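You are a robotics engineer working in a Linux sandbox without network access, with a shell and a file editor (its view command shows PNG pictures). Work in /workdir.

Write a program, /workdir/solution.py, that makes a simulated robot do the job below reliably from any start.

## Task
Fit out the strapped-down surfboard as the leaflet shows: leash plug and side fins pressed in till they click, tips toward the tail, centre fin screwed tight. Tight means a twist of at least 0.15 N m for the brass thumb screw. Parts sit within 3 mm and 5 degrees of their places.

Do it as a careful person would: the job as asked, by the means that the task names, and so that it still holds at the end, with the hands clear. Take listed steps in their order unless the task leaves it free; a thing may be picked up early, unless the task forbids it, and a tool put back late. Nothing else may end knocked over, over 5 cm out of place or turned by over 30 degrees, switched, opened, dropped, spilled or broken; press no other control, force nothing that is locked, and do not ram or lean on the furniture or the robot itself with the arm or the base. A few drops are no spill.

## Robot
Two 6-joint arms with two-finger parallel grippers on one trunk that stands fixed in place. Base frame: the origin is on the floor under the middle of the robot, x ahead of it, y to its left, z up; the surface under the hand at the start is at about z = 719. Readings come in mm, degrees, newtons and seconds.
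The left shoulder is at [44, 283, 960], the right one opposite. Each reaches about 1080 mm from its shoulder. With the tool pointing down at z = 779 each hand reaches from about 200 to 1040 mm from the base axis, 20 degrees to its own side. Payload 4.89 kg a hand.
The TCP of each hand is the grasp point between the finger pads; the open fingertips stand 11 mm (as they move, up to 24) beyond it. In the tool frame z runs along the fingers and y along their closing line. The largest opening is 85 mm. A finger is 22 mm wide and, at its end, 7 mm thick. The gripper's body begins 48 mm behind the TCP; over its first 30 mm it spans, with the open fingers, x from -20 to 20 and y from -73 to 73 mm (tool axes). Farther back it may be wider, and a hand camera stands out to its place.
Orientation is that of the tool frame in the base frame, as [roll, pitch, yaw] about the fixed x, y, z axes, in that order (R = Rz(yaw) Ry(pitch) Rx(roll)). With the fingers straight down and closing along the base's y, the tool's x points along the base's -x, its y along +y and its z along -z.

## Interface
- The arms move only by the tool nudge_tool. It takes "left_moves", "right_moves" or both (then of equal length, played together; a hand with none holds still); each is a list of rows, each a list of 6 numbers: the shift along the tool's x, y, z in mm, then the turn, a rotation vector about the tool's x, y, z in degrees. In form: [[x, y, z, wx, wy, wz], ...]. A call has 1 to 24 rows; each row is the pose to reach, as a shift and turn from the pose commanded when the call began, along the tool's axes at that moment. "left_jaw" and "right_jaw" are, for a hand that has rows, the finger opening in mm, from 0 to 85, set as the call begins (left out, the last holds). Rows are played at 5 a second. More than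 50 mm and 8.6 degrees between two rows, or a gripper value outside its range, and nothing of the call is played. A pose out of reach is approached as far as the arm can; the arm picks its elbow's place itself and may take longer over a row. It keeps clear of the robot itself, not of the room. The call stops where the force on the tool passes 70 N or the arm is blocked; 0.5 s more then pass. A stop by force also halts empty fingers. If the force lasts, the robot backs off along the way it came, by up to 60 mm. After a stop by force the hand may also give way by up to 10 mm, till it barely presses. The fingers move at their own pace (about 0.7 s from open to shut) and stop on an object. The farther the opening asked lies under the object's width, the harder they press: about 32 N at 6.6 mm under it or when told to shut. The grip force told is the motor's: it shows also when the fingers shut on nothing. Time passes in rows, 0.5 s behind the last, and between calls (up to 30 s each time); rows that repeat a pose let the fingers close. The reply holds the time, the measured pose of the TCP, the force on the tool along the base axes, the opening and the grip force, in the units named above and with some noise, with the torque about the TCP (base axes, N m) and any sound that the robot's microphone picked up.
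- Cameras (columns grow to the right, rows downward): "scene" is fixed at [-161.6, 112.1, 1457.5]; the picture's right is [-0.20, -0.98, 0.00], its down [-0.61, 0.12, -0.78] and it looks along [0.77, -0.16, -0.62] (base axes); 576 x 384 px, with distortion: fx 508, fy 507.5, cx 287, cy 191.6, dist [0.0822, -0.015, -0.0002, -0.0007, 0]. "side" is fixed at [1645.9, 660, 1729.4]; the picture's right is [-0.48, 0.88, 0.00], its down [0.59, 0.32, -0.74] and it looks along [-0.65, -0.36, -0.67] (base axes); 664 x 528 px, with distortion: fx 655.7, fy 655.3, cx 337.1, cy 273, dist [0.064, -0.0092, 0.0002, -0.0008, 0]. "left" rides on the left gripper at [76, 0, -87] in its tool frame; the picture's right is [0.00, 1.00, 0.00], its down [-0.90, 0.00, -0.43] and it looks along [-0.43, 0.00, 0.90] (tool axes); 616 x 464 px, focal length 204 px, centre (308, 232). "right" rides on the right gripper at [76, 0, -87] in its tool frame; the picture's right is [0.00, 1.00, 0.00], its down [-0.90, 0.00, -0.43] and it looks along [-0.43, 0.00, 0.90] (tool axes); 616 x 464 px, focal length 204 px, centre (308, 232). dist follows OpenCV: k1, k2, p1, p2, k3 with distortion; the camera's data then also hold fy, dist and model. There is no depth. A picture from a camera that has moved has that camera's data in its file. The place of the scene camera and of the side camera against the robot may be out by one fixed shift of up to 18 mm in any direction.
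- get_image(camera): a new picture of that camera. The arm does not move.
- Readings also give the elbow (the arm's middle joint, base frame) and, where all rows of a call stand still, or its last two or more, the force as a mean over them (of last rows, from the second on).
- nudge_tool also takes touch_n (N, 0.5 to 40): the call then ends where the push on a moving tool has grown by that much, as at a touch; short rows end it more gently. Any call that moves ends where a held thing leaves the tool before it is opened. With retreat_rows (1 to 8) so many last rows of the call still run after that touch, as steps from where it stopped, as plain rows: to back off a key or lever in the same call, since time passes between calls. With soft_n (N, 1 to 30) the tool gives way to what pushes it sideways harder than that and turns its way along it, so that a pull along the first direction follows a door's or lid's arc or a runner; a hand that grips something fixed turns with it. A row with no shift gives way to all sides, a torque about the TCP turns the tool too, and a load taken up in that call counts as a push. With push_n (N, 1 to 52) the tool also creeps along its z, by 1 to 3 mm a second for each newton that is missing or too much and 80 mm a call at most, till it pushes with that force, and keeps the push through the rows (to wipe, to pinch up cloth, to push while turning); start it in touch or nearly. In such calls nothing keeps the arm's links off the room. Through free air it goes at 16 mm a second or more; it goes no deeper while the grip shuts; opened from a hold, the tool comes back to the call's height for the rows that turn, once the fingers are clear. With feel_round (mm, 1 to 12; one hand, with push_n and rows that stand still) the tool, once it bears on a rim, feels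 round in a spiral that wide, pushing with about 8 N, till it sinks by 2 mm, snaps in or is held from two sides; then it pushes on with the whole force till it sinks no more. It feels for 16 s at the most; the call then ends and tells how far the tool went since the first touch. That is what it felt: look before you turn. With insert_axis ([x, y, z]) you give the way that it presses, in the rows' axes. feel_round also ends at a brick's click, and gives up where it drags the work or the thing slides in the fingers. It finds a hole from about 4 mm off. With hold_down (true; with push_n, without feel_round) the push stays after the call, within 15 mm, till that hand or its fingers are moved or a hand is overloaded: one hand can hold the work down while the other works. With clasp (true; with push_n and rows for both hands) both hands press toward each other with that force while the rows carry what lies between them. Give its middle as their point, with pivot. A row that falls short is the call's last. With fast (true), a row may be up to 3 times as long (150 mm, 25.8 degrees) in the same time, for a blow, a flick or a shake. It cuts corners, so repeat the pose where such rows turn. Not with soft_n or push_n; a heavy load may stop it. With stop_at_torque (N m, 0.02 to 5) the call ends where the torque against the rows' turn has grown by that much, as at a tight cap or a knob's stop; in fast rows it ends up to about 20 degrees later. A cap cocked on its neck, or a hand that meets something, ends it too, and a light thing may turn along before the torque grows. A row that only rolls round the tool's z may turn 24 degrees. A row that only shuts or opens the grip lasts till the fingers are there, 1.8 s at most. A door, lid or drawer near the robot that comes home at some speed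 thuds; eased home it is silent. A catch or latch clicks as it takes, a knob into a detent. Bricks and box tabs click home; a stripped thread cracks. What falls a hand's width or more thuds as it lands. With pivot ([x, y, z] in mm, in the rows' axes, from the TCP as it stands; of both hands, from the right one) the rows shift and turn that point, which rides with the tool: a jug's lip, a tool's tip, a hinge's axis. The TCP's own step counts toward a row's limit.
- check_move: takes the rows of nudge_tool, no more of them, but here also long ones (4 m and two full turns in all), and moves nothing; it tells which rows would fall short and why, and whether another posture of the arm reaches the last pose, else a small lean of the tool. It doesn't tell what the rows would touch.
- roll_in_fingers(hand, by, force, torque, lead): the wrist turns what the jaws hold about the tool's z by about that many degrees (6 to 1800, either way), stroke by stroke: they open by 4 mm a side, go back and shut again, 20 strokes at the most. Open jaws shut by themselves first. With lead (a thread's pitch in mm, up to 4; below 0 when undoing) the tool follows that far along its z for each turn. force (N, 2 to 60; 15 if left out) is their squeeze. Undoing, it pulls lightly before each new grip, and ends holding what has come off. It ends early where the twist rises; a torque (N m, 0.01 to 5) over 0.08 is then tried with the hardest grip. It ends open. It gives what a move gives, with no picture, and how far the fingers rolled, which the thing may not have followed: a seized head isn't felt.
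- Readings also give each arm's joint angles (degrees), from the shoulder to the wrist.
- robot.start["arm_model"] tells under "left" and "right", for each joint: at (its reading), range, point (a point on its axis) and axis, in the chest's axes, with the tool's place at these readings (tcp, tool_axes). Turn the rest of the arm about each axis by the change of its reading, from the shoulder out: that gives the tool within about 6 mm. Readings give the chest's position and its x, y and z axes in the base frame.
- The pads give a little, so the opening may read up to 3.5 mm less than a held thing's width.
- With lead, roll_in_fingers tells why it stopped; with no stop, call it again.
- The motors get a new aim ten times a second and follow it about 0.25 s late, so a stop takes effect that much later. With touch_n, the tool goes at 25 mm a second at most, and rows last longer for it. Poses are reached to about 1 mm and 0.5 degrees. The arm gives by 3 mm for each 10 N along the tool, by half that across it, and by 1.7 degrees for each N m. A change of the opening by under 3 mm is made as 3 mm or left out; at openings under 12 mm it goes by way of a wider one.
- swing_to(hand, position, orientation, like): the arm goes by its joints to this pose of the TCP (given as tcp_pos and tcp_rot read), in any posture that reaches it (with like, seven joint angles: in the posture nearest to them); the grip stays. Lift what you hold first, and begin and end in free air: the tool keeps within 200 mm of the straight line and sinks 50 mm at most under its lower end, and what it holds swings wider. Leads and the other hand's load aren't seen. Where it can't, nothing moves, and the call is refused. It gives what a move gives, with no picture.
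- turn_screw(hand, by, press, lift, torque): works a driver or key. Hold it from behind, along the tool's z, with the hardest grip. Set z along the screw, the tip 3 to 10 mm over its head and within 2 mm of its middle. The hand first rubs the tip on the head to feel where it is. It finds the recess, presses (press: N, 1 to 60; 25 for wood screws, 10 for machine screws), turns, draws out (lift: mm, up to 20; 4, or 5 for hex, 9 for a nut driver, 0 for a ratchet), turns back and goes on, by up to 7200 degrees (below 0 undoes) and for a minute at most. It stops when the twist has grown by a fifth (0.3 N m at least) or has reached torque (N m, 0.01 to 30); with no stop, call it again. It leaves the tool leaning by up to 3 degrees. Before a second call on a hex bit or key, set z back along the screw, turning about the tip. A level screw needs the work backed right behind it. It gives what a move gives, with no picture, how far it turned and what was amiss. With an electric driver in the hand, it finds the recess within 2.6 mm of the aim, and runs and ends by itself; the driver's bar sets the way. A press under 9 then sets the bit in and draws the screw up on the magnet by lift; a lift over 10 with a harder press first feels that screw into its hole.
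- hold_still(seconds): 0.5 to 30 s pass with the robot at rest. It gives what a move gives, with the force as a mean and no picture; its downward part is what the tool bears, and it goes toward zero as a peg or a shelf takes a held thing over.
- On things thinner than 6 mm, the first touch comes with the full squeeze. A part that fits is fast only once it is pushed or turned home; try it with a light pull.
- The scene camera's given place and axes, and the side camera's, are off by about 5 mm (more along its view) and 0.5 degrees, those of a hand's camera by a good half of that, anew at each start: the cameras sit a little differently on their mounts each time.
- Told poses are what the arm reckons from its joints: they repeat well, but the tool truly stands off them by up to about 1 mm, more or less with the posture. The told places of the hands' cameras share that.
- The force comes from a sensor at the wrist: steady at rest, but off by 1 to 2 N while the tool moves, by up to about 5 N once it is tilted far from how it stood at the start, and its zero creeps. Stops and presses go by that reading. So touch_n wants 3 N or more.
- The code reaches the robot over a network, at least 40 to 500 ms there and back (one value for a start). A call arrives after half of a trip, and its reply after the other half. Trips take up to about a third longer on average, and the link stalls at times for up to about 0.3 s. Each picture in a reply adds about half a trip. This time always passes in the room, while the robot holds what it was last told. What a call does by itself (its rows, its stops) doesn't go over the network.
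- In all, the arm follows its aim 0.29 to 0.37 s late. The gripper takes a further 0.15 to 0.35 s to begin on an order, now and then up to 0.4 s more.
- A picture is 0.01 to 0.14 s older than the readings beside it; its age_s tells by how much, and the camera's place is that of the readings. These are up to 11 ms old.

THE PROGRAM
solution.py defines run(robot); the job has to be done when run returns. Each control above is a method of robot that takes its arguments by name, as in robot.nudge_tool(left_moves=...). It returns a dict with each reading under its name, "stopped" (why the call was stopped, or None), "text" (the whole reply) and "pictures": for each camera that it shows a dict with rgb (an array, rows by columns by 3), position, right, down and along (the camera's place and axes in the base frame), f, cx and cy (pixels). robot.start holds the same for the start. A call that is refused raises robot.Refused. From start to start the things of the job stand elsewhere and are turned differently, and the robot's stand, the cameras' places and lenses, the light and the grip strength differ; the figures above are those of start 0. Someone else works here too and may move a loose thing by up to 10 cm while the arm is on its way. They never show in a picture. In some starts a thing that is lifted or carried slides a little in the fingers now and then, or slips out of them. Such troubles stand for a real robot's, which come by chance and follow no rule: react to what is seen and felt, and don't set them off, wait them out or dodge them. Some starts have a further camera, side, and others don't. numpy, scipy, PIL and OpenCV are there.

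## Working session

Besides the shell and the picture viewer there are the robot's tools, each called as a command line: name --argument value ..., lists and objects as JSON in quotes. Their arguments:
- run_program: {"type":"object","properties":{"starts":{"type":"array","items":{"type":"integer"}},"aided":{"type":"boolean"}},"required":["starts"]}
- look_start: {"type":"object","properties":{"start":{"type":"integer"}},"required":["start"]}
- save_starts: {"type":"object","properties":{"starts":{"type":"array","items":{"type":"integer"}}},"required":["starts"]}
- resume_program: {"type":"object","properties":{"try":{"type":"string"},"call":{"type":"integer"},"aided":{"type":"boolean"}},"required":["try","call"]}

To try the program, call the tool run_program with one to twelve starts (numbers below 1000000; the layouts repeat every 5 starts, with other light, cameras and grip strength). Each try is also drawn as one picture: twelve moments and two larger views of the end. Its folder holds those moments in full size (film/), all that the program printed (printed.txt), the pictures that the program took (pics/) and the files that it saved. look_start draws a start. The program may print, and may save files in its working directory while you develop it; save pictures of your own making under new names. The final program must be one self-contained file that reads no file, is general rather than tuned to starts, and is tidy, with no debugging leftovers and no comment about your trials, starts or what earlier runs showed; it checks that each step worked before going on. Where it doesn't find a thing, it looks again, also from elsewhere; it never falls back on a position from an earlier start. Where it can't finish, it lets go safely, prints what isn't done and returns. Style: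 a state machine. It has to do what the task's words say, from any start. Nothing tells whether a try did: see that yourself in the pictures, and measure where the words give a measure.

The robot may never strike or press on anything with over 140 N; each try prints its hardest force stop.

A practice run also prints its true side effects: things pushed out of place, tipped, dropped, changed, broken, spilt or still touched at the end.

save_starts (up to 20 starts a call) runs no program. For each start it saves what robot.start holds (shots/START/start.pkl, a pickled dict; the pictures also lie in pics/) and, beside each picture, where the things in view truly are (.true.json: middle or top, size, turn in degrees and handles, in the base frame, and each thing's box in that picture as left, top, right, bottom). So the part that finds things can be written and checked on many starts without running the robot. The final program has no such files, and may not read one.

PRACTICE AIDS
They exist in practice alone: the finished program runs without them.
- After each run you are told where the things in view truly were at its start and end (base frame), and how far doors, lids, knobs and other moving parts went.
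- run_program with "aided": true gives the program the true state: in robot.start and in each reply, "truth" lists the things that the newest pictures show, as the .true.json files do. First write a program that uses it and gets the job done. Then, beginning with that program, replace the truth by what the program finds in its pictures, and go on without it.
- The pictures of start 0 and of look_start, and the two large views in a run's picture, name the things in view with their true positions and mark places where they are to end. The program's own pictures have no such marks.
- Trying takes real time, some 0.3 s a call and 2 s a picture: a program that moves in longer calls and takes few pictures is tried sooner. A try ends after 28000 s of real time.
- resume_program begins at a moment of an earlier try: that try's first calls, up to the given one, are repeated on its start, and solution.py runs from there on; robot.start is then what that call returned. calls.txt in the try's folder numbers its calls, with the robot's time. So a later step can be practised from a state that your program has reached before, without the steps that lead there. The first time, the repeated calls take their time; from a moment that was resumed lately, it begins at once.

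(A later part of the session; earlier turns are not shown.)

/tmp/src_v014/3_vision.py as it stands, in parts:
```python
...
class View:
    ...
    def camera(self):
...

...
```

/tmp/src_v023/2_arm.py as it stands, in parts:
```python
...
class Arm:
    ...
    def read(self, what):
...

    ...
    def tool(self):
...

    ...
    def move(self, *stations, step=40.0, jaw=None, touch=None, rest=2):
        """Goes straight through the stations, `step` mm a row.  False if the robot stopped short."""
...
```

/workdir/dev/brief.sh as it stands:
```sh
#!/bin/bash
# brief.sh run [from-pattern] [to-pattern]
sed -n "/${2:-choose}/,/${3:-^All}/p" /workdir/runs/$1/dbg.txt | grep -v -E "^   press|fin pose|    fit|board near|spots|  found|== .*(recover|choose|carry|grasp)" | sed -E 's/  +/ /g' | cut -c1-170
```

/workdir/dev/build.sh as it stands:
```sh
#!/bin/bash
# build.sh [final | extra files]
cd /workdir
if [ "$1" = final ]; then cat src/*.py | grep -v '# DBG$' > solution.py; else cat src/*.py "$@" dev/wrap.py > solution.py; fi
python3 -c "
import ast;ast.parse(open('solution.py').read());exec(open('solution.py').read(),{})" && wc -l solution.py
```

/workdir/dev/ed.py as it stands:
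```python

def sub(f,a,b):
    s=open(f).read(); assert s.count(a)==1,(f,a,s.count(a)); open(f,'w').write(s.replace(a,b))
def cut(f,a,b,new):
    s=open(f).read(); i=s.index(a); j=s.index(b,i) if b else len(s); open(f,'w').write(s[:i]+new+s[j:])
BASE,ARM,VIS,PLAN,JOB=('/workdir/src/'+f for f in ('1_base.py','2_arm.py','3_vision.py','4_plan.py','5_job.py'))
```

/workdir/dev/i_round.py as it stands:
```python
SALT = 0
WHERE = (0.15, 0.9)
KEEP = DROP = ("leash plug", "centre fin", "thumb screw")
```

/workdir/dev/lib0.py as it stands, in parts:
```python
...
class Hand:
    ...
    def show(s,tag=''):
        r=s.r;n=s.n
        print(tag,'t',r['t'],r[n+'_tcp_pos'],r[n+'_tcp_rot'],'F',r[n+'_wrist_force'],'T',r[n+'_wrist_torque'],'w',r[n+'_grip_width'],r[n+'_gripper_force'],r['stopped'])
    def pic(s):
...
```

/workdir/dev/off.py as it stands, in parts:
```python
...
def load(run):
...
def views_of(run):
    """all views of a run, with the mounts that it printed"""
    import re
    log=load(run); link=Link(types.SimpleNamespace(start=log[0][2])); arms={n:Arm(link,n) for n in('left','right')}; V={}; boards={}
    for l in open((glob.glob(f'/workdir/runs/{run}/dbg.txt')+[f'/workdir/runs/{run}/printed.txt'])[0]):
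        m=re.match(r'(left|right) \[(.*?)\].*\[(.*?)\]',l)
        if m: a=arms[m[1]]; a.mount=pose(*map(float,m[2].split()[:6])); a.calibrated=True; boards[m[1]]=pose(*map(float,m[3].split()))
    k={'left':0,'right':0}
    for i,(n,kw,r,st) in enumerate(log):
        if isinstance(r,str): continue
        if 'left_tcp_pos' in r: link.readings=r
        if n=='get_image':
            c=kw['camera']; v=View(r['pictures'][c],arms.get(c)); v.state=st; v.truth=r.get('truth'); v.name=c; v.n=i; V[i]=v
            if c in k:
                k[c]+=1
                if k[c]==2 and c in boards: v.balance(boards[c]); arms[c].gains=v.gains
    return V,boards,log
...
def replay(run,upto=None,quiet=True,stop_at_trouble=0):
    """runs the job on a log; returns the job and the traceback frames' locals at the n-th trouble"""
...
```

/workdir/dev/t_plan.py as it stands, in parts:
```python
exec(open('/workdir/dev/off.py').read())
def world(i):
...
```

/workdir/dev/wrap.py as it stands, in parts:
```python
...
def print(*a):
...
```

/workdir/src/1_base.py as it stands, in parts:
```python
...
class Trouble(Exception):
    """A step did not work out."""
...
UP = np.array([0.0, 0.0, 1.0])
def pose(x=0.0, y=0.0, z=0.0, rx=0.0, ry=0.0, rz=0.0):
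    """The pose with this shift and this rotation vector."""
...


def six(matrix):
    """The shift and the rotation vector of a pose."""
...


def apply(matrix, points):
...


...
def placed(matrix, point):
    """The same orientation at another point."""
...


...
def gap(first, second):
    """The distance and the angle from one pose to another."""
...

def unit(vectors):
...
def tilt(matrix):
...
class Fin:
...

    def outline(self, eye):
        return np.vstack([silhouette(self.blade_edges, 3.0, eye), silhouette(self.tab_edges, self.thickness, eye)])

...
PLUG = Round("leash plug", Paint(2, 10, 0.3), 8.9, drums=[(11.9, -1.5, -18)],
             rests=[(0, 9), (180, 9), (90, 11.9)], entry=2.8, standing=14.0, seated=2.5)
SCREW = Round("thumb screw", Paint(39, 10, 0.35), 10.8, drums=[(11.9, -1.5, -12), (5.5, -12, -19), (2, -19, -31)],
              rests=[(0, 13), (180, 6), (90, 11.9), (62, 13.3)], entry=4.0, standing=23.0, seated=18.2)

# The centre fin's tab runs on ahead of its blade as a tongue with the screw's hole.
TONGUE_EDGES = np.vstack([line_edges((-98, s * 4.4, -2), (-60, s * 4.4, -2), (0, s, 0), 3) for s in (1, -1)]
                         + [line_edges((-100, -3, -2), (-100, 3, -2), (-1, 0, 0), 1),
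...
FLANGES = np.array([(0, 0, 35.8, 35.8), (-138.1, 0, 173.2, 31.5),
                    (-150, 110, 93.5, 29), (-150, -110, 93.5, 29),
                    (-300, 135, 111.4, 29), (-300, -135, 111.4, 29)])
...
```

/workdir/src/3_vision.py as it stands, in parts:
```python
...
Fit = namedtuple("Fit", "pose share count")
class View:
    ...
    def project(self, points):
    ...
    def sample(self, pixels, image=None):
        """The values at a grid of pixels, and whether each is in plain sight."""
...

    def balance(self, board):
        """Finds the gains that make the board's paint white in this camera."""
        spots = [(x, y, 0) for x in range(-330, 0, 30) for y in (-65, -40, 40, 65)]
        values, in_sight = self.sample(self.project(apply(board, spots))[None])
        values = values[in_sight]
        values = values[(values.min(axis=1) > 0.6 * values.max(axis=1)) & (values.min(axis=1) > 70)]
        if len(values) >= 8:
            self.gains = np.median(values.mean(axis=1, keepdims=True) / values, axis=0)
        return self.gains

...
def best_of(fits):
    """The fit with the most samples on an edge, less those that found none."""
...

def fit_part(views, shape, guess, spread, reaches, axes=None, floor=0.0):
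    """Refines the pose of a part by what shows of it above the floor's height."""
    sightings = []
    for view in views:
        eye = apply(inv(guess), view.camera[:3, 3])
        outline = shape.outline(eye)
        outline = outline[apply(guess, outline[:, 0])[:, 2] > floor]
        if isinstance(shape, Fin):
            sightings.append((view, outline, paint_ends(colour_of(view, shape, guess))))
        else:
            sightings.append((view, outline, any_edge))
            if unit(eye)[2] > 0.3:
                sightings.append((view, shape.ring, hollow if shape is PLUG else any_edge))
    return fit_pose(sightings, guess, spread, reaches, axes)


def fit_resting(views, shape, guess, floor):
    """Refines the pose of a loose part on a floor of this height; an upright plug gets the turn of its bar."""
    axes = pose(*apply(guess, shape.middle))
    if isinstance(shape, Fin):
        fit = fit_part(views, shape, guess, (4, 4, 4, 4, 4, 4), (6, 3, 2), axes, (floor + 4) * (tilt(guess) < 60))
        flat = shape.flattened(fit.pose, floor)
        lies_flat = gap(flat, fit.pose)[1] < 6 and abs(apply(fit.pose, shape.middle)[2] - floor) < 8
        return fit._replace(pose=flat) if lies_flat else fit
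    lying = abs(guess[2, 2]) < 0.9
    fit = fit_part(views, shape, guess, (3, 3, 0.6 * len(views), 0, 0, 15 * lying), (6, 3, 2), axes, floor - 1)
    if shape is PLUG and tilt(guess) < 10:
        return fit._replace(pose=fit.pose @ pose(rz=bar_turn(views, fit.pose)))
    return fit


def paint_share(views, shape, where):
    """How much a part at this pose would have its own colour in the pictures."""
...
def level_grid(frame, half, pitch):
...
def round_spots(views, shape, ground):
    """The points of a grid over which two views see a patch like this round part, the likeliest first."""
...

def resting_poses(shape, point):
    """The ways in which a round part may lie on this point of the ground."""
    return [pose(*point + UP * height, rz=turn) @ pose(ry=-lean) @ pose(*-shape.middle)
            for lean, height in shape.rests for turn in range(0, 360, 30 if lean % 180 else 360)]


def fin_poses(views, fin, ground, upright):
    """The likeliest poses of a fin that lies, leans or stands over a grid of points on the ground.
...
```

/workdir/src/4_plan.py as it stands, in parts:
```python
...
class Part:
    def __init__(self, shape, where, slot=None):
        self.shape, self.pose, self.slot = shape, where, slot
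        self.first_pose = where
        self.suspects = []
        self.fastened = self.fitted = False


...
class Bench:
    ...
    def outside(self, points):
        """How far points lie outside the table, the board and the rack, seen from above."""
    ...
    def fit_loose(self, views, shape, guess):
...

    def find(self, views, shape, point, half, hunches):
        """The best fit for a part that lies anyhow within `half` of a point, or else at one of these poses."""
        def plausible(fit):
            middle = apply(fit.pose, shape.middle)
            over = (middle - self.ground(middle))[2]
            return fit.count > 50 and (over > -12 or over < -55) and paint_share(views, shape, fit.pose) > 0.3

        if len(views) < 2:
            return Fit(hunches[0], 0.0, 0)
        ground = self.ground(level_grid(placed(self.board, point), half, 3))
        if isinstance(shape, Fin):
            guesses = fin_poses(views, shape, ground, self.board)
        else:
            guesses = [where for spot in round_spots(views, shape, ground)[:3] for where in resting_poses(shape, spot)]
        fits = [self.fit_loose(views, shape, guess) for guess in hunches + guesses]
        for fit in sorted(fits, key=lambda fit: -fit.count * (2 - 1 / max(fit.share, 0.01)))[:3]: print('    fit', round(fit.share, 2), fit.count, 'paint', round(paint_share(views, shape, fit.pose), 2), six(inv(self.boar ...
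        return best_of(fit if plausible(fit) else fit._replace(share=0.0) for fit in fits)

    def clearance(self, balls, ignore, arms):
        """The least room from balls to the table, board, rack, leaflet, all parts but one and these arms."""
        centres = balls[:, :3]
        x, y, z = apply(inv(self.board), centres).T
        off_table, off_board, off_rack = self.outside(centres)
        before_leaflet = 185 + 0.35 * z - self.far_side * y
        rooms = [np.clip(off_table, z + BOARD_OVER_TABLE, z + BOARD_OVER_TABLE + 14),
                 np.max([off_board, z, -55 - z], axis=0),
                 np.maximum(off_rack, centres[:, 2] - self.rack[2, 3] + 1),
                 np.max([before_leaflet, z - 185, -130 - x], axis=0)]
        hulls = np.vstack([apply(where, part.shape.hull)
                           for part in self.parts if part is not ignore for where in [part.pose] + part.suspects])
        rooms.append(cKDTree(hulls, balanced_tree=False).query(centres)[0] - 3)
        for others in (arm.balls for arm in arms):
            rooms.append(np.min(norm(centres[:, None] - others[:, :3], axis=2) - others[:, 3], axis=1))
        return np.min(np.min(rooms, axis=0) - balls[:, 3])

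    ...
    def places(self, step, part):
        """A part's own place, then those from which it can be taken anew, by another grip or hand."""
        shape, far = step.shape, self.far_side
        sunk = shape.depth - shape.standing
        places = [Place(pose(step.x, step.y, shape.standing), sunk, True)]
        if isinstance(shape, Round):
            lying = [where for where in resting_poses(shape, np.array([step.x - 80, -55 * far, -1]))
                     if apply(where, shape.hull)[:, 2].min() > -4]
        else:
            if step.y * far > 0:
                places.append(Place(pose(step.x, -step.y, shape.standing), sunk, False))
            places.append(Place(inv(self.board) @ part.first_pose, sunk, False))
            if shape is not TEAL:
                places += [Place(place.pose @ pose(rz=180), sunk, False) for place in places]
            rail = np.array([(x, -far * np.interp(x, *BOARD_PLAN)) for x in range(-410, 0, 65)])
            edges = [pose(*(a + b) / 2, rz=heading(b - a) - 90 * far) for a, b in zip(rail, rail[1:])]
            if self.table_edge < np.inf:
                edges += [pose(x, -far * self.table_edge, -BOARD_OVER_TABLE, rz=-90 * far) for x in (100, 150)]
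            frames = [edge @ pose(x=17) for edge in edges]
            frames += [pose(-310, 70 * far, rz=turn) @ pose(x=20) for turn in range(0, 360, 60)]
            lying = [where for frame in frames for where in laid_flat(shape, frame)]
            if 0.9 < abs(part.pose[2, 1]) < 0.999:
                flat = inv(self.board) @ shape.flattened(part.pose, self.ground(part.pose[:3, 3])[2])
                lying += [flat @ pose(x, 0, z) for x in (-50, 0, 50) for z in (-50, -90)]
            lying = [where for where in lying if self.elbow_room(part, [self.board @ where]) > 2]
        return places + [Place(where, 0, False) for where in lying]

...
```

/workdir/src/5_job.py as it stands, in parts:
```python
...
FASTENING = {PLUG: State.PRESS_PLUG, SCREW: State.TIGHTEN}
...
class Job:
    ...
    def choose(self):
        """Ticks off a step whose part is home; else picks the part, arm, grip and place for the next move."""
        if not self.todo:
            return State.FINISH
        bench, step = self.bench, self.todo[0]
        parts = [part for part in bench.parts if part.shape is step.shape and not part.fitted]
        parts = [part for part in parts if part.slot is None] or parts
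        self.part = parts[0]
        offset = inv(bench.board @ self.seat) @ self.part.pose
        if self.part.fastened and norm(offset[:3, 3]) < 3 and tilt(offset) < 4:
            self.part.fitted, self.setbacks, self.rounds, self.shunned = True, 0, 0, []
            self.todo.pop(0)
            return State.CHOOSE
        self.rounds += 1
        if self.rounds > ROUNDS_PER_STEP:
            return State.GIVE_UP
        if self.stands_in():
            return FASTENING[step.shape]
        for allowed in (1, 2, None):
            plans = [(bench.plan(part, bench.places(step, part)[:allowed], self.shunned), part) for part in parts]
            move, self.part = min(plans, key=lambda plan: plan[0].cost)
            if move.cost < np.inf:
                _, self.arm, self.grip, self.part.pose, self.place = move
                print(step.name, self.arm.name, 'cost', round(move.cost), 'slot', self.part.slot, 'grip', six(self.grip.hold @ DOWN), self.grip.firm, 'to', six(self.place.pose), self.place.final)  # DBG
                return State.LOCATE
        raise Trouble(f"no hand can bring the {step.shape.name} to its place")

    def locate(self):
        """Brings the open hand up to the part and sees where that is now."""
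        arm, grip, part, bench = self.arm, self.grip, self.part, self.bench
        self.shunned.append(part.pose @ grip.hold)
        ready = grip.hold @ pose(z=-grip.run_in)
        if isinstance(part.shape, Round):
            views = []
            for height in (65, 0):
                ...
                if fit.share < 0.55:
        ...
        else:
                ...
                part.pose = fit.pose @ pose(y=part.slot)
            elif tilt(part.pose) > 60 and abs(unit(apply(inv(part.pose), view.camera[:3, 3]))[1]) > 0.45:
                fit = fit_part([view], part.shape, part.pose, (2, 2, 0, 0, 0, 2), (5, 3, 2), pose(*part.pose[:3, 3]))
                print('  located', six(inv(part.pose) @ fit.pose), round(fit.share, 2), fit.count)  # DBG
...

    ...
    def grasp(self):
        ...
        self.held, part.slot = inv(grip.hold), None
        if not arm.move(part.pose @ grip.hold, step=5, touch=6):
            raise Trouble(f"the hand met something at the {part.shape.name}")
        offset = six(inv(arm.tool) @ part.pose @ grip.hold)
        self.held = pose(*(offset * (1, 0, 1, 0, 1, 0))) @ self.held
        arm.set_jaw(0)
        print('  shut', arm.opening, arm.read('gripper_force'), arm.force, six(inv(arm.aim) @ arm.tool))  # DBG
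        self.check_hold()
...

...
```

View /tmp/a.png

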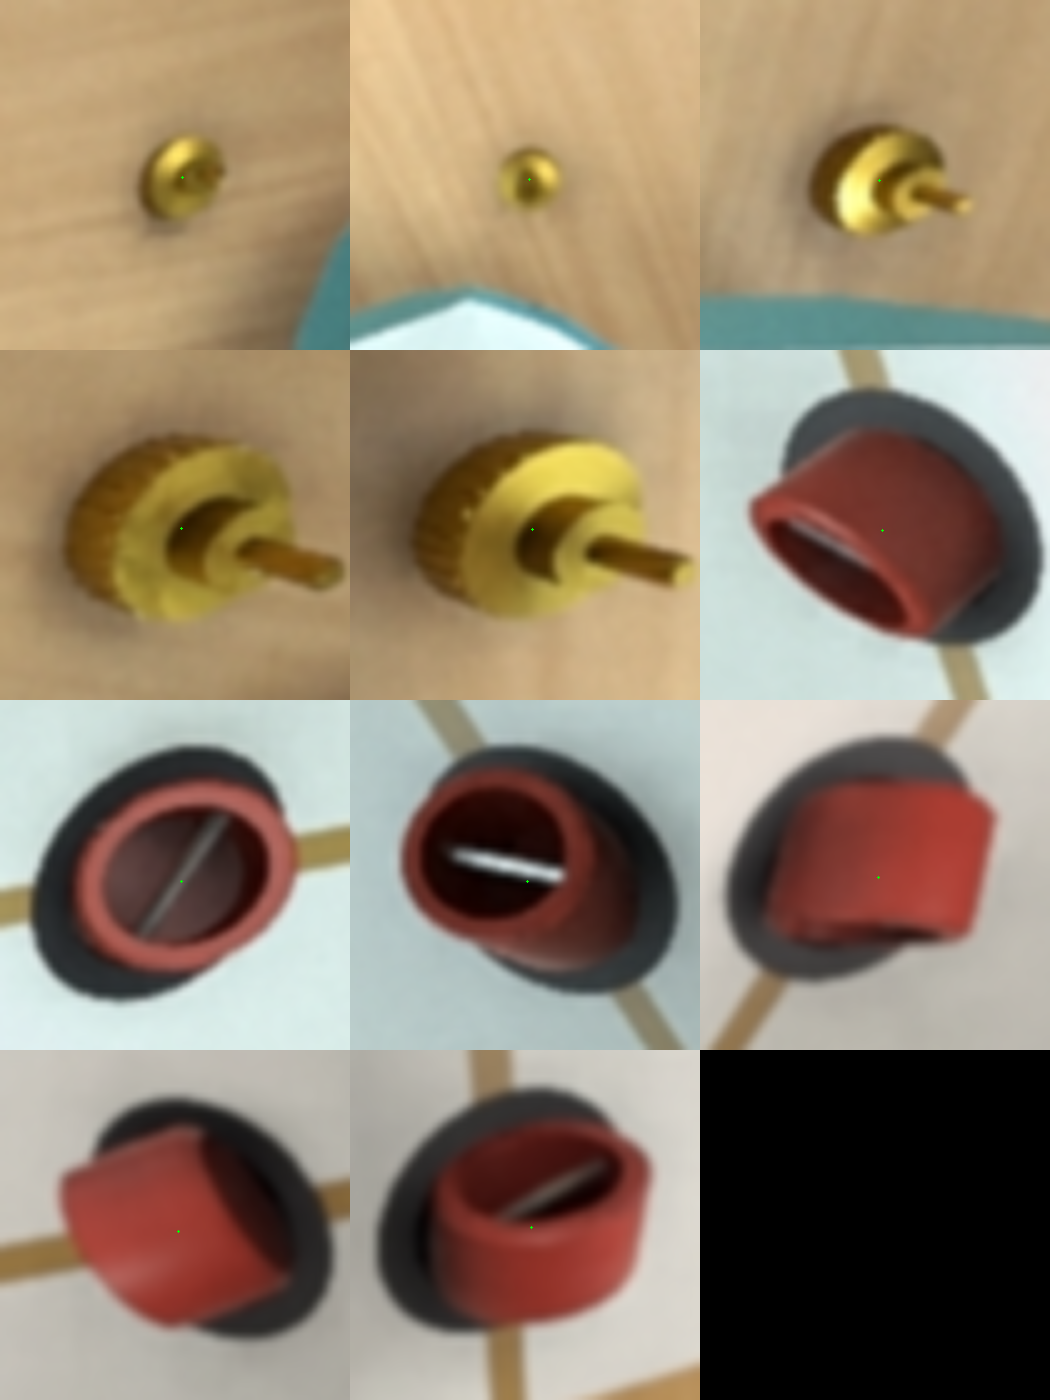

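```bash
cd /workdir && cat > /tmp/e.py <<'E'
exec(open('/workdir/dev/ed.py').read())
sub(VIS,"""    lying = abs(guess[2, 2]) < 0.9
    fit = fit_part(views, shape, guess, (3, 3, 0.6 * len(views), 0, 0, 15 * lying), (6, 3, 2), axes, floor - 1)
""","""    if shape.cocked_by(guess) > 3:
        return fit_part(views, shape, guess, (3, 3, len(views), 10, 10, 10), (9, 5, 3, 2), axes, floor - 1)
    lying = abs(guess[2, 2]) < 0.9
    fit = fit_part(views, shape, guess, (3, 3, 0.6 * len(views), 0, 0, 15 * lying), (6, 3, 2), axes, floor - 1)
""")
sub(VIS,"""def resting_poses(shape, point):
    \"\"\"The ways in which a round part may lie on this point of the ground.\"\"\"
    return [pose(*point + UP * height, rz=turn) @ pose(ry=-lean) @ pose(*-shape.middle)
            for lean, height in shape.rests for turn in range(0, 360, 30 if lean % 180 else 360)]
""","""def resting_poses(shape, point, rests):
    \"\"\"The poses of a round part on this point of the ground, for each tilt and height given.\"\"\"
    return [pose(*point + UP * height, rz=turn) @ pose(ry=-lean) @ pose(*-shape.middle)
            for lean, height in rests for turn in range(0, 360, 30 if lean % 180 else 360)]
""")
sub(VIS,"""    def balance(self, board):
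""","""    def shows(self, points):
        return self.sample(self.project(points)[None])[1].mean() > 0.5

    def balance(self, board):
""")
sub(BASE,"""    def outline(self, eye):
        \"\"\"The drums' sides""","""    def cocked_by(self, where):
        return min(abs(tilt(where) - lean) for lean, _ in self.rests)

    def outline(self, eye):
        \"\"\"The drums' sides""")
sub(BASE,"""
# The centre fin's tab runs""","""COCKED = [(lean, 7) for lean in (25, 50, 72, 115, 145)]

# The centre fin's tab runs""")
cut(PLAN,"    def find(self, views","    def clearance(",'''    def over_mouth(self, point):
        offsets = np.abs(apply(inv(self.board), point)[:2] - FLANGES[:, :2])
        return np.all(offsets < FLANGES[:, 2:] / 2 - 5, axis=1).any() or self.outside(point)[2] < 0

    def find(self, views, shape, point, half, hunches):
        """The best fit for a part that lies anyhow within `half` of a point, or else at one of these poses."""
        def judged(guess):
            fit = self.fit_loose(views, shape, guess)
            middle = apply(fit.pose, shape.middle)
            over = apply(fit.pose, shape.hull)[:, 2].min() - self.ground(middle)[2]
            lowest = -5 if isinstance(shape, Round) and not self.over_mouth(middle) else -26
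            plausible = fit.count > 50 and not -60 < over < lowest and paint_share(views, shape, fit.pose) > 0.3
            return fit if plausible else fit._replace(share=0.0)

        if len(views) < 2:
            return Fit(hunches[0], 0.0, 0)
        ground = self.ground(level_grid(placed(self.board, point), half, 3))
        fits = [judged(hunch) for hunch in hunches]
        if isinstance(shape, Fin):
            fits += map(judged, fin_poses(views, shape, ground, self.board))
        else:
            spots = round_spots(views, shape, ground)
            fits += [judged(where) for spot in spots[:3] for where in resting_poses(shape, spot, shape.rests)]
            if best_of(fits).share < 0.72:
                cocked = [judged(where) for spot in spots[:1] for where in resting_poses(shape, spot, COCKED)]
                fits += [fit for fit in cocked if shape.cocked_by(fit.pose) > 8]
        for fit in sorted(fits, key=lambda fit: -fit.count * (2 - 1 / max(fit.share, 0.01)))[:3]: print('    fit', round(fit.share, 2), fit.count, 'paint', round(paint_share(views, shape, fit.pose), 2), six(inv(self.board) @ fit.pose), round(tilt(fit.pose)))  # DBG
        return best_of(fits)

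''')
sub(PLAN,"""            lying = [where for where in resting_poses(shape, np.array([step.x - 80, -55 * far, -1]))
                     if apply(where, shape.hull)[:, 2].min() > -4]
""","""            lying = [where for where in resting_poses(shape, np.array([step.x - 80, -55 * far, -1]), shape.rests)
                     if apply(where, shape.hull)[:, 2].min() > -4]
            if shape is PLUG and not part.turn_seen:
                places = []
""")
sub(PLAN,"""        \"\"\"A part's own place, then those from which it can be taken anew, by another grip or hand.\"\"\"
""","""        \"\"\"A part's own place, then those from which it can be taken anew, by another grip or hand.

        The plug is keyed; so one that has toppled is first to be stood on the board, where its bar shows.
        \"\"\"
""")
sub(PLAN,"""        self.fastened = self.fitted = False
""","""        self.turn_seen = self.fastened = self.fitted = False
""")
sub(JOB,"""            return FASTENING[step.shape]
        for allowed""","""            return FASTENING[step.shape]
        self.part.turn_seen = tilt(self.part.pose) < 3
        for allowed""")
sub(JOB,"""            elif tilt(part.pose) > 60 and abs(unit(apply(inv(part.pose), view.camera[:3, 3]))[1]) > 0.45:
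""","""            elif tilt(part.pose) > 60 and face_in_sight(view, part.shape, part.pose):
""")
sub(VIS,"""def fit_part(views""","""def face_in_sight(view, fin, where):
    in_sight = view.sample(view.project(apply(where, fin.core))[None])[1]
    return in_sight.mean() > 0.5 and abs(unit(apply(inv(where), view.camera[:3, 3]))[1]) > 0.45


def fit_part(views""")
sub(VIS,"""    def shows(self, points):
        return self.sample(self.project(points)[None])[1].mean() > 0.5

""","")
sub(JOB,"""        if not arm.move(part.pose @ grip.hold, step=5, touch=6):
            raise Trouble(f"the hand met something at the {part.shape.name}")
""","""        if not arm.move(part.pose @ grip.hold, step=5, touch=6):
            print('  touched', six(inv(arm.tool) @ part.pose @ grip.hold), arm.force)  # DBG
            if gap(arm.tool, part.pose @ grip.hold)[0] > 6:
                raise Trouble(f"the hand met something at the {part.shape.name}")
            arm.move(placed(arm.aim, arm.tool[:3, 3] + 0.5 * UP), step=3)
""")
E
python3 /tmp/e.py; cat > /tmp/b.py <<'E'
exec(open('/workdir/dev/off.py').read())
for run,ks,shape,pt in (('024_start3',[146,149,152],PLUG,(814,-196,816)),('024_start6',[115,118,122],PLUG,(727,196,812)),('024_start3',range(133,145),PLUG,(814,-196,816)),('024_start6',range(104,114),PLUG,(727,196,812)),('024_start4',range(255,264),SCREW,(587,209,725))):
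    job,fr=replay(run,stop_at_trouble=1); b=job.bench
    V,boards,log=views_of(run)
    views=[V[k] for k in ks if k in V]
    for v in views: v.camera=pose(*-[a for a in job.arms if a.name==v.name][0].bias)@v.camera
    t=time.time(); f=b.find(views,shape,np.array(pt,float),60,[b.board]); print(run,len(views),f.share,apply(f.pose,shape.middle),tilt(f.pose),time.time()-t)
    f=b.fit_loose(views,shape,f.pose); print('    again',f.share,apply(f.pose,shape.middle),tilt(f.pose))
log=load('024_start0')
for run,i in (('024_start0',163),('024_start2',180),('024_start3',310)):
    log=load(run); n,kw,r,st=log[i]; h=[k for k in kw if 'moves' in k][0]; h0=h.split('_')[0]
    prev=[l[2] for l in log[:i] if isinstance(l[2],dict) and 'left_tcp_pos' in l[2]][-1]
    print(run,len(kw[h]),np.round(kw[h][-1],1),norm(np.subtract(r[h0+'_tcp_pos'],prev[h0+'_tcp_pos'])),np.subtract(r[h0+'_wrist_force'],prev[h0+'_wrist_force']))
E
OMP_NUM_THREADS=1 python3 /tmp/b.py
```

```text
  spots [23.24]
    fit 0.84 166 paint 0.85 [  5.27  -3.35  12.27  40.83 -16.18 154.77] 31
    fit 0.83 166 paint 0.85 [   5.25   -3.35   12.26  -39.67   26.15 -170.31] 31
    fit 0.85 159 paint 0.84 [  5.19  -3.35  12.2   36.79   0.49 114.29] 31
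024_start3 3 0.8426395939086294 [ 813.36 -197.24  815.96] 31.232731600880584 9.313109636306763
    again 0.8626373626373627 [ 813.3  -197.17  815.91] 30.999848893708293
  spots [20.46  0.31  0.29  0.25  0.25]
    fit 0.8 101 paint 0.93 [ -8.36  -1.06   9.21   7.16 -68.86   4.79] 69
    fit 0.81 77 paint 0.93 [   9.36    1.7     2.34 -143.46   -9.43  -98.9 ] 111
    fit 0.84 71 paint 0.93 [  9.35   1.88   2.12 140.66  34.47 100.83] 110
024_start6 3 0.7952755905511811 [727.06 196.05 811.79] 69.20290260043608 11.016337633132935
    again 0.7886178861788617 [727.24 196.04 811.87] 68.98962963596934
  spots [24.66  0.57  0.57  0.4 ]
    fit 0.73 80 paint 0.62 [ -4.74  -9.57  10.11  48.63 -80.15  48.63] 90
    fit 0.72 78 paint 0.67 [  7.06  -7.6    8.65 102.38 -39.96 102.38] 90
    fit 0.64 95 paint 0.69 [ -8.06  -6.54   7.74  27.81 -86.85  27.81] 90
024_start3 3 0.7339449541284404 [ 813.15 -195.26  821.48] 89.99999999999999 3.322970390319824
    again 0.6666666666666666 [ 810.7  -193.35  813.44] 89.99999999999999
  spots [25. 25. 25. 25. 25. 25.]
    fit 0.73 79 paint 0.83 [ -7.76  -0.98   9.7    5.   -89.9    5.  ] 90
    fit 0.7 76 paint 0.79 [ -0.9    8.47  10.18 -63.4  -72.86 -63.4 ] 90
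    fit 0.68 76 paint 0.84 [ -0.38 -10.01   8.33  65.5  -71.63  65.5 ] 90
024_start6 3 0.7314814814814815 [726.25 195.1  815.48] 89.99999999999999 3.46592378616333
    again 0.66 [726.01 193.55 813.67] 89.99999999999999
  spots [16.49]
    fit 0.76 118 paint 0.84 [  45.42 -103.46  -90.76  177.3    12.21   14.4 ] 171
    fit 0.7 101 paint 0.85 [  44.65 -101.25  -91.33 -143.68  -87.05  -20.08] 163
    fit 0.6 112 paint 0.88 [  52.06 -104.03  -80.11  102.23    0.83  134.82] 74
024_start4 3 0.7612903225806451 [586.47 208.75 723.13] 170.5837482577588 11.3044273853302
    again 0.9084967320261438 [586.61 209.47 723.24] 178.8538966200231
024_start0 13 [ 0.1  0.2 50.1 -0.   0.  -0.2] 48.99152988017416 [ 0.3 -0.6  1.2]
024_start2 12 [ 0.4  0.2 50.   0.  -0.   0. ] 48.56850831557413 [ 0.7 -0.3  0.7]
024_start3 14 [ 0.7  0.3 57.6  0.2 -0.  -0.3] 55.77714585742086 [-0.5  0.5  0.8]
```

```bash
cd /workdir && cat > /tmp/e.py <<'E'
exec(open('/workdir/dev/ed.py').read())
sub(VIS,"""    if shape.cocked_by(guess) > 3:
        return fit_part(views, shape, guess, (3, 3, len(views), 10, 10, 10), (9, 5, 3, 2), axes, floor - 1)
""","""    to_rest = min((lean - tilt(guess) for lean, _ in shape.rests), key=abs)
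    if abs(to_rest) > 7:
        return fit_part(views, shape, guess, (3, 3, len(views), 10, 10, 10), (9, 5, 3, 2), axes, floor - 1)
    guess = axes @ pose(0, 0, 0, *to_rest * unit(np.cross(UP, guess[:3, 2]))) @ inv(axes) @ guess
""")
sub(BASE,"""    def cocked_by(self, where):
        return min(abs(tilt(where) - lean) for lean, _ in self.rests)

""","")
sub(PLAN,"""            if best_of(fits).share < 0.72:
                cocked = [judged(where) for spot in spots[:1] for where in resting_poses(shape, spot, COCKED)]
                fits += [fit for fit in cocked if shape.cocked_by(fit.pose) > 8]
""","""            if len(spots) and best_of(fits).share < 0.8:
                cocked = best_of(map(judged, resting_poses(shape, spots[0], COCKED)))
                fits.append(judged(judged(cocked.pose).pose))
""")
E
python3 /tmp/e.py; OMP_NUM_THREADS=1 python3 /tmp/b.py | grep -v -E "fit|spots|again" | head -5; sed -i 's/SALT = 0/SALT = 0/' dev/i_round.py; dev/build.sh dev/i_round.py dev/inject.py
```

```text
024_start3 3 0.850828729281768 [ 813.31 -197.17  815.89] 30.93350417081514 10.208749532699585
024_start6 3 0.8211382113821138 [727.22 196.   811.82] 69.0831829737093 11.605751991271973
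024_start3 3 0.725925925925926 [ 811.46 -198.28  811.54] 57.24433082249238 11.839040040969849
024_start6 3 0.7314814814814815 [726.25 195.09 815.47] 90.0 11.929030179977417
024_start4 3 0.839622641509434 [586.72 209.46 723.25] 179.99999914622634 11.230678796768188
1912 solution.py
```

run_program --starts '[0,3,6,7]' --aided true

```text
start 0: the program ran to its end; ended at 1768 s after 652 calls; force stops 0; side effects: none; picture: runs/025_start0/film.png
truly, at the start (base frame, mm): teal centre fin middle [439.0, -121.0, 798.0], turned -129.0 degrees; orange side fin middle [386.0, -103.0, 787.0], turned -129.0 degrees; orange side fin middle [510.0, -203.0, 787.0], turned -129.0 degrees; yellow side fin middle [346.0, -68.0, 776.0], turned -129.0 degrees; yellow side fin middle [470.0, -168.0, 776.0], turned -129.0 degrees; brass thumb screw middle [415.0, 11.0, 741.0], turned -129.0 degrees; red leash plug middle [465.0, -30.0, 746.0], turned -133.0 degrees; leaflet middle [791.0, -195.0, 852.0], turned -130.0 degrees
truly, at the end (base frame, mm): teal centre fin middle [787.0, 201.0, 869.0], turned -129.0 degrees; orange side fin middle [386.0, -103.0, 787.0], turned -129.0 degrees; orange side fin middle [509.0, -203.0, 787.0], turned -129.0 degrees; yellow side fin middle [346.0, -68.0, 776.0], turned -129.0 degrees; yellow side fin middle [470.0, -168.0, 776.0], turned -129.0 degrees; brass thumb screw middle [837.0, 262.0, 813.0], turned -37.0 degrees; red leash plug middle [710.0, 106.0, 803.0], turned 51.0 degrees
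LOCATE: the leash plug is no longer where it was
INJECT leash plug [ 23. -60.  45.]
CARRY: the leash plug is not in the fingers
INJECT centre fin [182. -13.  84.]
CARRY: the teal centre fin is not in the fingers
LOCATE: the right arm fell short by 12 mm
SKIP centre fin
INJECT thumb screw [114. -95. -12.]
CARRY: the thumb screw is not in the fingers
All parts are fitted.
snaps 1 tight 1

start 3: the program ran to its end; ended at 1026 s after 306 calls; force stops 0; side effects: none; picture: runs/025_start3/film.png
truly, at the start (base frame, mm): teal centre fin middle [665.0, -516.0, 801.0], turned -104.0 degrees; orange side fin middle [608.0, -522.0, 790.0], turned -104.0 degrees; orange side fin middle [763.0, -560.0, 790.0], turned -104.0 degrees; yellow side fin middle [557.0, -507.0, 779.0], turned -104.0 degrees; yellow side fin middle [712.0, -545.0, 779.0], turned -104.0 degrees; brass thumb screw middle [586.0, -406.0, 743.0], turned -104.0 degrees; red leash plug middle [645.0, -427.0, 749.0], turned -110.0 degrees
truly, at the end (base frame, mm): teal centre fin middle [844.0, -77.0, 872.0], turned -104.0 degrees; orange side fin middle [608.0, -522.0, 790.0], turned -104.0 degrees; orange side fin middle [763.0, -560.0, 790.0], turned -104.0 degrees; yellow side fin middle [557.0, -507.0, 779.0], turned -104.0 degrees; yellow side fin middle [712.0, -545.0, 779.0], turned -104.0 degrees; brass thumb screw middle [863.0, 0.0, 815.0], turned -176.0 degrees; red leash plug middle [773.0, -226.0, 731.0], turned 32.0 degrees
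INJECT leash plug [190. -80. -17.]
CARRY: the leash plug is not in the fingers
CARRY: the part slipped out of the right hand
CHOOSE: no hand can bring the leash plug to its place
CHOOSE: no hand can bring the leash plug to its place
CHOOSE: no hand can bring the leash plug to its place
SKIP leash plug
INJECT centre fin [-20.  -0. 133.]
CARRY: the teal centre fin is not in the fingers
INJECT thumb screw [ 160. -108.   -9.]
CARRY: the thumb screw is not in the fingers
All parts are fitted.
snaps 0 tight 1

start 6: the program ran to its end; ended at 1512 s after 484 calls; force stops 0; side effects: none; picture: runs/025_start6/film.png
truly, at the start (base frame, mm): teal centre fin middle [485.0, -61.0, 794.0], turned -122.0 degrees; orange side fin middle [429.0, -50.0, 783.0], turned -122.0 degrees; orange side fin middle [564.0, -134.0, 783.0], turned -122.0 degrees; yellow side fin middle [386.0, -20.0, 773.0], turned -122.0 degrees; yellow side fin middle [521.0, -104.0, 773.0], turned -122.0 degrees; brass thumb screw middle [444.0, 67.0, 737.0], turned -122.0 degrees; red leash plug middle [494.0, 32.0, 743.0], turned -117.0 degrees; leaflet middle [876.0, -130.0, 848.0], turned -108.0 degrees
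truly, at the end (base frame, mm): teal centre fin middle [791.0, 300.0, 866.0], turned -122.0 degrees; orange side fin middle [429.0, -50.0, 783.0], turned -122.0 degrees; orange side fin middle [564.0, -134.0, 783.0], turned -122.0 degrees; yellow side fin middle [386.0, -20.0, 773.0], turned -122.0 degrees; yellow side fin middle [521.0, -104.0, 773.0], turned -122.0 degrees; brass thumb screw middle [833.0, 367.0, 809.0], turned -152.0 degrees; red leash plug middle [727.0, 196.0, 800.0], turned -124.0 degrees; truck hanger middle [258.0, -737.0, 795.0], turned -122.0 degrees; leaflet middle [580.0, -878.0, 848.0], turned -122.0 degrees
INJECT leash plug [140. -60. -17.]
CARRY: the leash plug is not in the fingers
PRESS_PLUG: the leash plug does not stand in its place
CHOOSE: no hand can bring the leash plug to its place
INJECT centre fin [-20.  -0. 140.]
CARRY: the teal centre fin is not in the fingers
INJECT thumb screw [140. -95. -10.]
CARRY: the thumb screw is not in the fingers
All parts are fitted.
snaps 1 tight 1

start 7: the program ran to its end; ended at 1632 s after 506 calls; force stops 0; side effects: none; picture: runs/025_start7/film.png
truly, at the start (base frame, mm): teal centre fin middle [708.0, -456.0, 804.0], turned -99.0 degrees; orange side fin middle [653.0, -467.0, 793.0], turned -99.0 degrees; orange side fin middle [810.0, -492.0, 793.0], turned -99.0 degrees; yellow side fin middle [600.0, -457.0, 782.0], turned -99.0 degrees; yellow side fin middle [758.0, -482.0, 782.0], turned -99.0 degrees; brass thumb screw middle [621.0, -354.0, 746.0], turned -99.0 degrees; red leash plug middle [678.0, -368.0, 752.0], turned -101.0 degrees
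truly, at the end (base frame, mm): teal centre fin middle [848.0, -4.0, 875.0], turned -99.0 degrees; orange side fin middle [653.0, -467.0, 793.0], turned -99.0 degrees; orange side fin middle [810.0, -492.0, 793.0], turned -99.0 degrees; yellow side fin middle [600.0, -457.0, 782.0], turned -99.0 degrees; yellow side fin middle [757.0, -481.0, 782.0], turned -99.0 degrees; brass thumb screw middle [861.0, 74.0, 818.0], turned -130.0 degrees; red leash plug middle [830.0, -124.0, 809.0], turned -99.0 degrees
GRASP: the part slipped out of the right hand
INJECT leash plug [ 78. -60.  24.]
CARRY: the leash plug is not in the fingers
INJECT centre fin [191. -15.  58.]
CARRY: the teal centre fin is not in the fingers
ENTER: the teal centre fin touches too early
ENTER: the teal centre fin does not go in
INJECT thumb screw [ 180. -121.  -10.]
CARRY: the thumb screw is not in the fingers
ENTER: the thumb screw does not go in
All parts are fitted.
snaps 1 tight 1
```

```bash
cd /workdir && f() { dev/brief.sh "$@" | grep -v -E "search|deep|enter|press_fin|inspect|heard|locate$|set_down|changed by as" ; }; f 025_start0 "^leash plug" "INJECT leash" | head -9; echo; f 025_start0 "INJECT centre" "SKIP" | grep -v -E "located|expect"| head -24; echo; f 025_start7 "^leash plug" "INJECT leash" | head -8; echo;  f 025_start3 "INJECT leash" "^CHOOSE" | head -20;  echo;  f 025_start6 "INJECT leash" "^centre" | grep -v located | head -30
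```

```text
leash plug right cost 205 slot None grip [-0. 0. 10.88 0. -0. 0. ] True to [ -0. 0. 14. 0. 0. 180.] True
 located [ 1.42 -0.56 -0.01 0. 0. 0. ] 0.88 E[465.7 -29.6 745.5] y48.0 t0.0 f737.3 T[465 -30 746] y-133 t0 f737
 located [-0.07 -0.02 0.3 0. 0. 0. ] 0.45 E[465.6 -29.7 745.8] y48.0 t0.0 f737.6 T[437 -81 746] y-132 t0 f737
LOCATE: the leash plug is no longer where it was
Found leash plug 0.82 150 [317. -98. -63.] E[436.1 -80.3 746.3] y48.0 t0.0 f738.1 T[437 -81 746] y-132 t0 f737
leash plug left cost 237 slot None grip [ -0. -0. 10.88 0. -0. -90. ] True to [ -0. 0. 14. 0. 0. 180.] True
 located [-0.07 -0.2 -0.03 0. 0. 0. ] 0.8 E[436.2 -80.5 746.3] y48.0 t0.0 f738.0 T[437 -81 746] y-132 t0 f737
 located [ 0.17 -0.06 -0.12 0. 0. 0. ] 0.83 E[436.4 -80.4 746.2] y48.0 t0.0 f737.9 T[437 -81 746] y-132 t0 f737
 shut 24.0 31.6 [-0.21 -0.1 0.6 ] [-0.17 -0.3 -0.25 0.2 -0. -0.1 ]

INJECT centre fin [182. -13. 84.]
CARRY: the teal centre fin is not in the fingers
Found teal centre fin 0.73 259 [224. 40. -74.] E[ 618.6 -107.1 737.4] y156.9 t77.6 f721.1 T[ 619 -107 737] y157 t79 f719
centre fin left cost 1046 slot None grip [ -89.85 -21.16 -5. -5.45 124.72 -124.72] False to [ 92.46 -175.45 -86.3 -20.53 116.4 -116.4 ] False
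 touched [-0.43 -0.07 3.51 0.08 0.01 -0.08] [-0.16 -0.33 0.91]
 shut 6.8 31.7 [-0.32 -0.06 0.62] [ 0.04 0.09 0.39 -0.07 -0. 0.14]
Found teal centre fin 0.79 260 [ 100. -231. -86.] E[455.6 154.9 723.8] y70.5 t90.0 f723.8 T[458 153 723] y71 t91 f717
centre fin right cost 513 slot None grip [ 20.69 -5.28 78.87 52.11 -23.51 74.42] False to [-113.1 0. 1.2 0. 0. 0. ] True
 shut 68.0 31.8 [-0.12 -0.22 0.57] [0.1 0.47 0.13 0.21 0.1 0.22]
 in hand [ 0.21 -0.06 -0.59 0.33 0.42 0.57] 0.91
 aim [0. 0.] at [-0.42 0.46] 6.9 F [ 0.16 -0.14 0.6 ] False
 sits teal centre fin [-0.03 0.02 1.41 0.07 1.43 0. ] 0.89 59 right [ 35.43 -141.15 174.14] T[787 201 869] y-129 t0 f794
centre fin left cost 212 slot None grip [13.5 0. 87.3 0. -0. 0. ] True to [-113.1 0. 1.2 0. 0. 0. ] True
LOCATE: the right arm fell short by 12 mm
Found teal centre fin 0.84 98 [-102. -0. 54.] E[786.5 201.1 870.3] y-129.9 t0.9 f795.3 T[787 201 869] y-129 t0 f794
centre fin left cost 266 slot None grip [ 13.5 0. 87.3 -0. -0. -180. ] True to [-113.1 0. 1.2 0. 0. 0. ] True
 shut 6.5 31.3 [ 0.03 -0.06 0.05] [ 0.02 -0.15 -0.14 0.07 -0.04 -0.33]
 aim [0. 0.] at [-0.33 0.07] 7.7 F [ 0.27 -0. 1.14] False
 sits teal centre fin [ 0.89 -0.07 3.2 0.04 1.62 -0. ] 1.0 58 left [ 44.46 -138.9 169.11] T[787 200 869] y-129 t0 f794
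centre fin left cost 266 slot None grip [ 13.5 0. 87.3 -0. -0. -180. ] True to [-113.1 0. 1.2 0. 0. 0. ] True
 shut 6.0 31.3 [-0.08 -0.16 0.33] [-0.18 0.29 0.44 0.17 0.12 0.23]
 aim [0. 0.] at [0.09 0.43] 7.2 F [-0.13 -0.23 0.18] False
 sits teal centre fin [ 0.09 -0.08 3.12 0.05 1.72 0. ] 0.97 57 left [ 44.5 -138.69 169.55] T[787 201 869] y-129 t0 f794
centre fin left cost 266 slot None grip [ 13.5 0. 87.3 -0. -0. -180. ] True to [-113.1 0. 1.2 0. 0. 0. ] True

leash plug right cost 211 slot None grip [-0. 0. 10.88 0. -0. 0. ] True to [ 0. 0. 14. 0. 0. 180.] True
 located [ 0.3 0.2 -0.04 0. 0. 1. ] 0.88 E[ 677.8 -367.2 751.5] y80.0 t0.0 f743.2 T[ 678 -368 752] y-101 t0 f743
 located [ 0.38 0. -1.33 0. 0. -0. ] 0.93 E[ 677.9 -366.8 750.2] y80.0 t0.0 f741.9 T[ 678 -368 752] y-101 t0 f743
 shut 24.0 32.8 [-0.67 -0.13 0.64] [ 0.37 -0.1 -0.43 0. -0.3 0.2 ]
 #48 nudge_tool ['stopped in row 8 (right hand): the held thing left the tool; the commanded pose is now the measured one']
GRASP: the part slipped out of the right hand
Found leash plug 0.86 194 [ 265. -106. -63.] E[ 683.8 -368.8 751.3] y70.0 t0.0 f743.0 T[ 684 -369 752] y-111 t0 f743
leash plug right cost 210 slot None grip [-0. 0. 10.88 0. -0. 0. ] True to [ 0. 0. 14. 0. 0. 180.] True

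INJECT leash plug [190. -80. -17.]
CARRY: the leash plug is not in the fingers
Found leash plug 0.85 169 [160. -63. -81.] E[ 715.3 -336.5 729.9] y86.0 t0.0 f721.6 T[ 716 -336 731] y-94 t0 f722
leash plug right cost 211 slot None grip [-0. 0. 10.88 0. -0. 0. ] True to [ -0. 0. 14. 0. 0. 180.] True
 located [ 0.34 -0.21 -0.06 0. 0. -0. ] 0.86 E[ 715. -336.8 729.8] y-94.0 t0.0 f721.5 T[ 716 -336 731] y-94 t0 f722
 located [ 0.17 0.06 -0.33 0. 0. -0. ] 0.93 E[ 715.1 -337. 729.5] y-94.0 t0.0 f721.2 T[ 716 -336 731] y-94 t0 f722
 shut 24.0 40.7 [-0.11 -0.04 -0.22] [ 0.13 -0.15 -0.33 0. -0.2 0.2 ]
CARRY: the part slipped out of the right hand
Found leash plug 0.87 173 [ 40. -33. -80.] E[ 772.7 -226.6 730. ] y34.0 t0.0 f721.7 T[ 773 -226 731] y32 t0 f722
CHOOSE: no hand can bring the leash plug to its place

INJECT leash plug [140. -60. -17.]
CARRY: the leash plug is not in the fingers
Found leash plug 0.83 124 [153. -53. -78.] E[601.8 94.4 727.9] y-118.0 t90.0 f716.4 T[602 94 728] y-28 t90 f715
leash plug left cost 298 slot None grip [ 15.82 0. 8.82 -68.88 0. -166.3 ] True to [-80. -55. 17. 0. 0. 0.] False
 shut 24.1 38.0 [-0.24 0.25 0.23] [ 0.45 0.06 -0.41 0.04 0.1 -0.14]
 expect E[722.1 292.8 833.7] y-121.7 t0.1 f825.4 24.1 T[723 293 833] y150 t0 f824
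Found leash plug 0.8 169 [-80. -54. 9.] E[722.6 292.5 814.2] y-28.0 t0.0 f805.9 T[723 292 815] y150 t0 f806
leash plug left cost 208 slot None grip [-0. 0. 10.88 0. -0. 0. ] True to [ 0. -0. 14. 0. 0. 180.] True
 shut 24.1 38.1 [-0.35 -0.1 0.34] [-0.38 0.2 -0.09 -0.1 -0.3 -0.1 ]
 expect E[726.6 195.8 833.8] y58.2 t0.3 f825.5 24.1 T[726 195 836] y-123 t0 f827
 aim [0. 0.] at [-0.27 0.26] 2.4 F [-0.55 -0.67 0.7 ] False
 aim [-0.55 0.95] at [-0.88 1.06] 2.1 F [-0.07 -0.49 0.2 ] False
 aim [-0.55 -0.95] at [-0.91 -0.56] 3.0 F [-0.77 0.25 -0.1 ] False
== #130 t=355 press_plug
 sits leash plug [ -0.01 -0.12 10.96 0. 0. -40. ] 0.28 15 left [-58.87 -51.48 126.81] T[726 196 812] y-87 t114 f796
PRESS_PLUG: the leash plug does not stand in its place
Found leash plug 0.81 66 [ 0. -1. 6.] E[725.9 195.9 811.7] y105.6 t118.0 f797.4 T[726 196 812] y-87 t114 f796
CHOOSE: no hand can bring the leash plug to its place
Found leash plug 0.81 56 [-0. -1. 6.] E[725.8 196.3 811.7] y60.2 t112.2 f797.9 T[726 196 812] y-87 t114 f796
leash plug left cost 555 slot None grip [ 15.82 0. -25.32 0. 135. 0. ] True to [-75.5 -62.79 10.9 90.73 -52.38 90.73] False
 shut 24.1 37.9 [ 0.52 -0.22 0.76] [ 0.37 0.01 -0.32 -0.1 0.18 -0.25]
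 expect E[722.8 293.4 836.9] y-74.0 t90.0 f825.4 24.1 T[724 293 834] y153 t59 f816
Found leash plug 0.79 149 [-72. -63. 12.] E[711.7 290.3 817.5] y91.5 t90.0 f805.8 T[712 290 818] y91 t90 f801
leash plug left cost 260 slot None grip [ 8.17 0. 11.44 0. 20. 0. ] True to [-80. -55. 17. 0. 0. 180.] False
 shut 23.8 37.5 [0.73 0.38 1.29] [ 0.54 0.21 -0.4 -0.09 0.2 0.18]
 expect E[721.8 292.8 832.8] y58.1 t0.1 f824.5 23.8 T[722 292 831] y-156 t2 f821
Found leash plug 0.81 185 [-79. -55. 9.] E[721.7 292.3 814.2] y24.0 t0.0 f805.9 T[722 292 815] y-156 t0 f806
leash plug left cost 207 slot None grip [-0. 0. 10.88 0. -0. 0. ] True to [ 0. -0. 14. 0. 0. 180.] True
 shut 24.1 37.8 [-0.16 0.29 0.48] [ 0.3 0.28 -0.41 0. 0.2 -0.1 ]
 expect E[726.8 195.7 834.4] y58.1 t0.2 f826.1 24.1 T[726 194 836] y-124 t0 f827
```

```bash
cd /workdir && python3 - <<'E'
import glob,re,numpy as np
np.set_printoptions(precision=2,suppress=True,linewidth=170)
S={}
out=[]
for f in sorted(glob.glob('runs/0*/dbg.txt')):
    L=open(f).read().split('\n'); cur=''; row=None
    for l in L:
        m=re.match(r'([a-z ]+) (left|right) cost',l)
        if m: cur=m[1]
        m=re.match(r'  sits (.*?) \[(.*?)\] ([\d.]+) (\d+)',l)
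        if m and float(m[3])>0.55: S.setdefault(m[1],[]).append([float(x) for x in m[2].split()])
        if cur=='leash plug':
            m=re.match(r'  expect E\[(.*?)\].*T\[(.*?)\]',l)
            if m: row=['%+.1f:'%(float(m[2].split()[2])-float(m[1].split()[2]))]; out.append(row)
            m=re.match(r'   aim .*\] (-?[\d.]+) F.*(True|False)',l)
            if m and row: row.append(m[1]+'W'*(m[2]=='True'))
for k,v in S.items():
    v=np.array(v); v=v[v[:,2]<4.2]; print(k,len(v),'mean',v.mean(0),'sd',v.std(0),'z',np.sort(v[:,2])[[0,1,-2,-1]])
print(' | '.join(' '.join(r) for r in out if len(r)>1))
E
grep -A14 "t=3[12][0-9] locate" runs/025_start6/dbg.txt | grep -E "located|board near" | cut -c1-150
```

```text
leash plug 12 mean [-0.   -0.    0.5   0.    0.   -0.83] sd [0.02 0.01 0.12 0.   0.   1.07] z [0.25 0.42 0.54 0.8 ]
teal centre fin 29 mean [ 0.38 -0.01  1.98 -0.03  1.29  0.  ] sd [0.4  0.06 1.06 0.07 0.38 0.  ] z [0.37 0.81 3.21 3.22]
thumb screw 16 mean [-0.01  0.02  0.78  0.    0.    0.  ] sd [0.09 0.04 1.21 0.   0.   0.  ] z [-0.01  0.13  3.85  4.04]
orange side fin 19 mean [ 0.55 -0.    1.5   0.01  0.39  0.  ] sd [0.26 0.05 0.42 0.08 0.1  0.  ] z [0.53 1.01 2.22 2.45]
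yellow side fin 14 mean [ 0.64  0.01  0.49  0.05 -0.1   0.  ] sd [0.31 0.03 0.8  0.14 0.76 0.  ] z [-0.54 -0.49  1.21  2.32]
+1.8: 3.6 | +2.9: 3.8 | +0.1: 3.0 | +1.3: 3.5 | +0.6: 3.8 | +0.8: 3.3 | +1.3: 3.5 | +1.0: 3.3 | +1.8: 3.4 | +0.5: 3.4 | +1.4: 3.1 | +2.5: 2.0 3.0 | +1.3: 3.0 | +0.8: 3.2 | -0.5: 1.6 1.8 1.6 0.1W | -0.6: 3.7 | +2.2: 2.4 2.1 3.0 | +1.6: 1.8 1.2 3.7 | +1.3: 3.8
```

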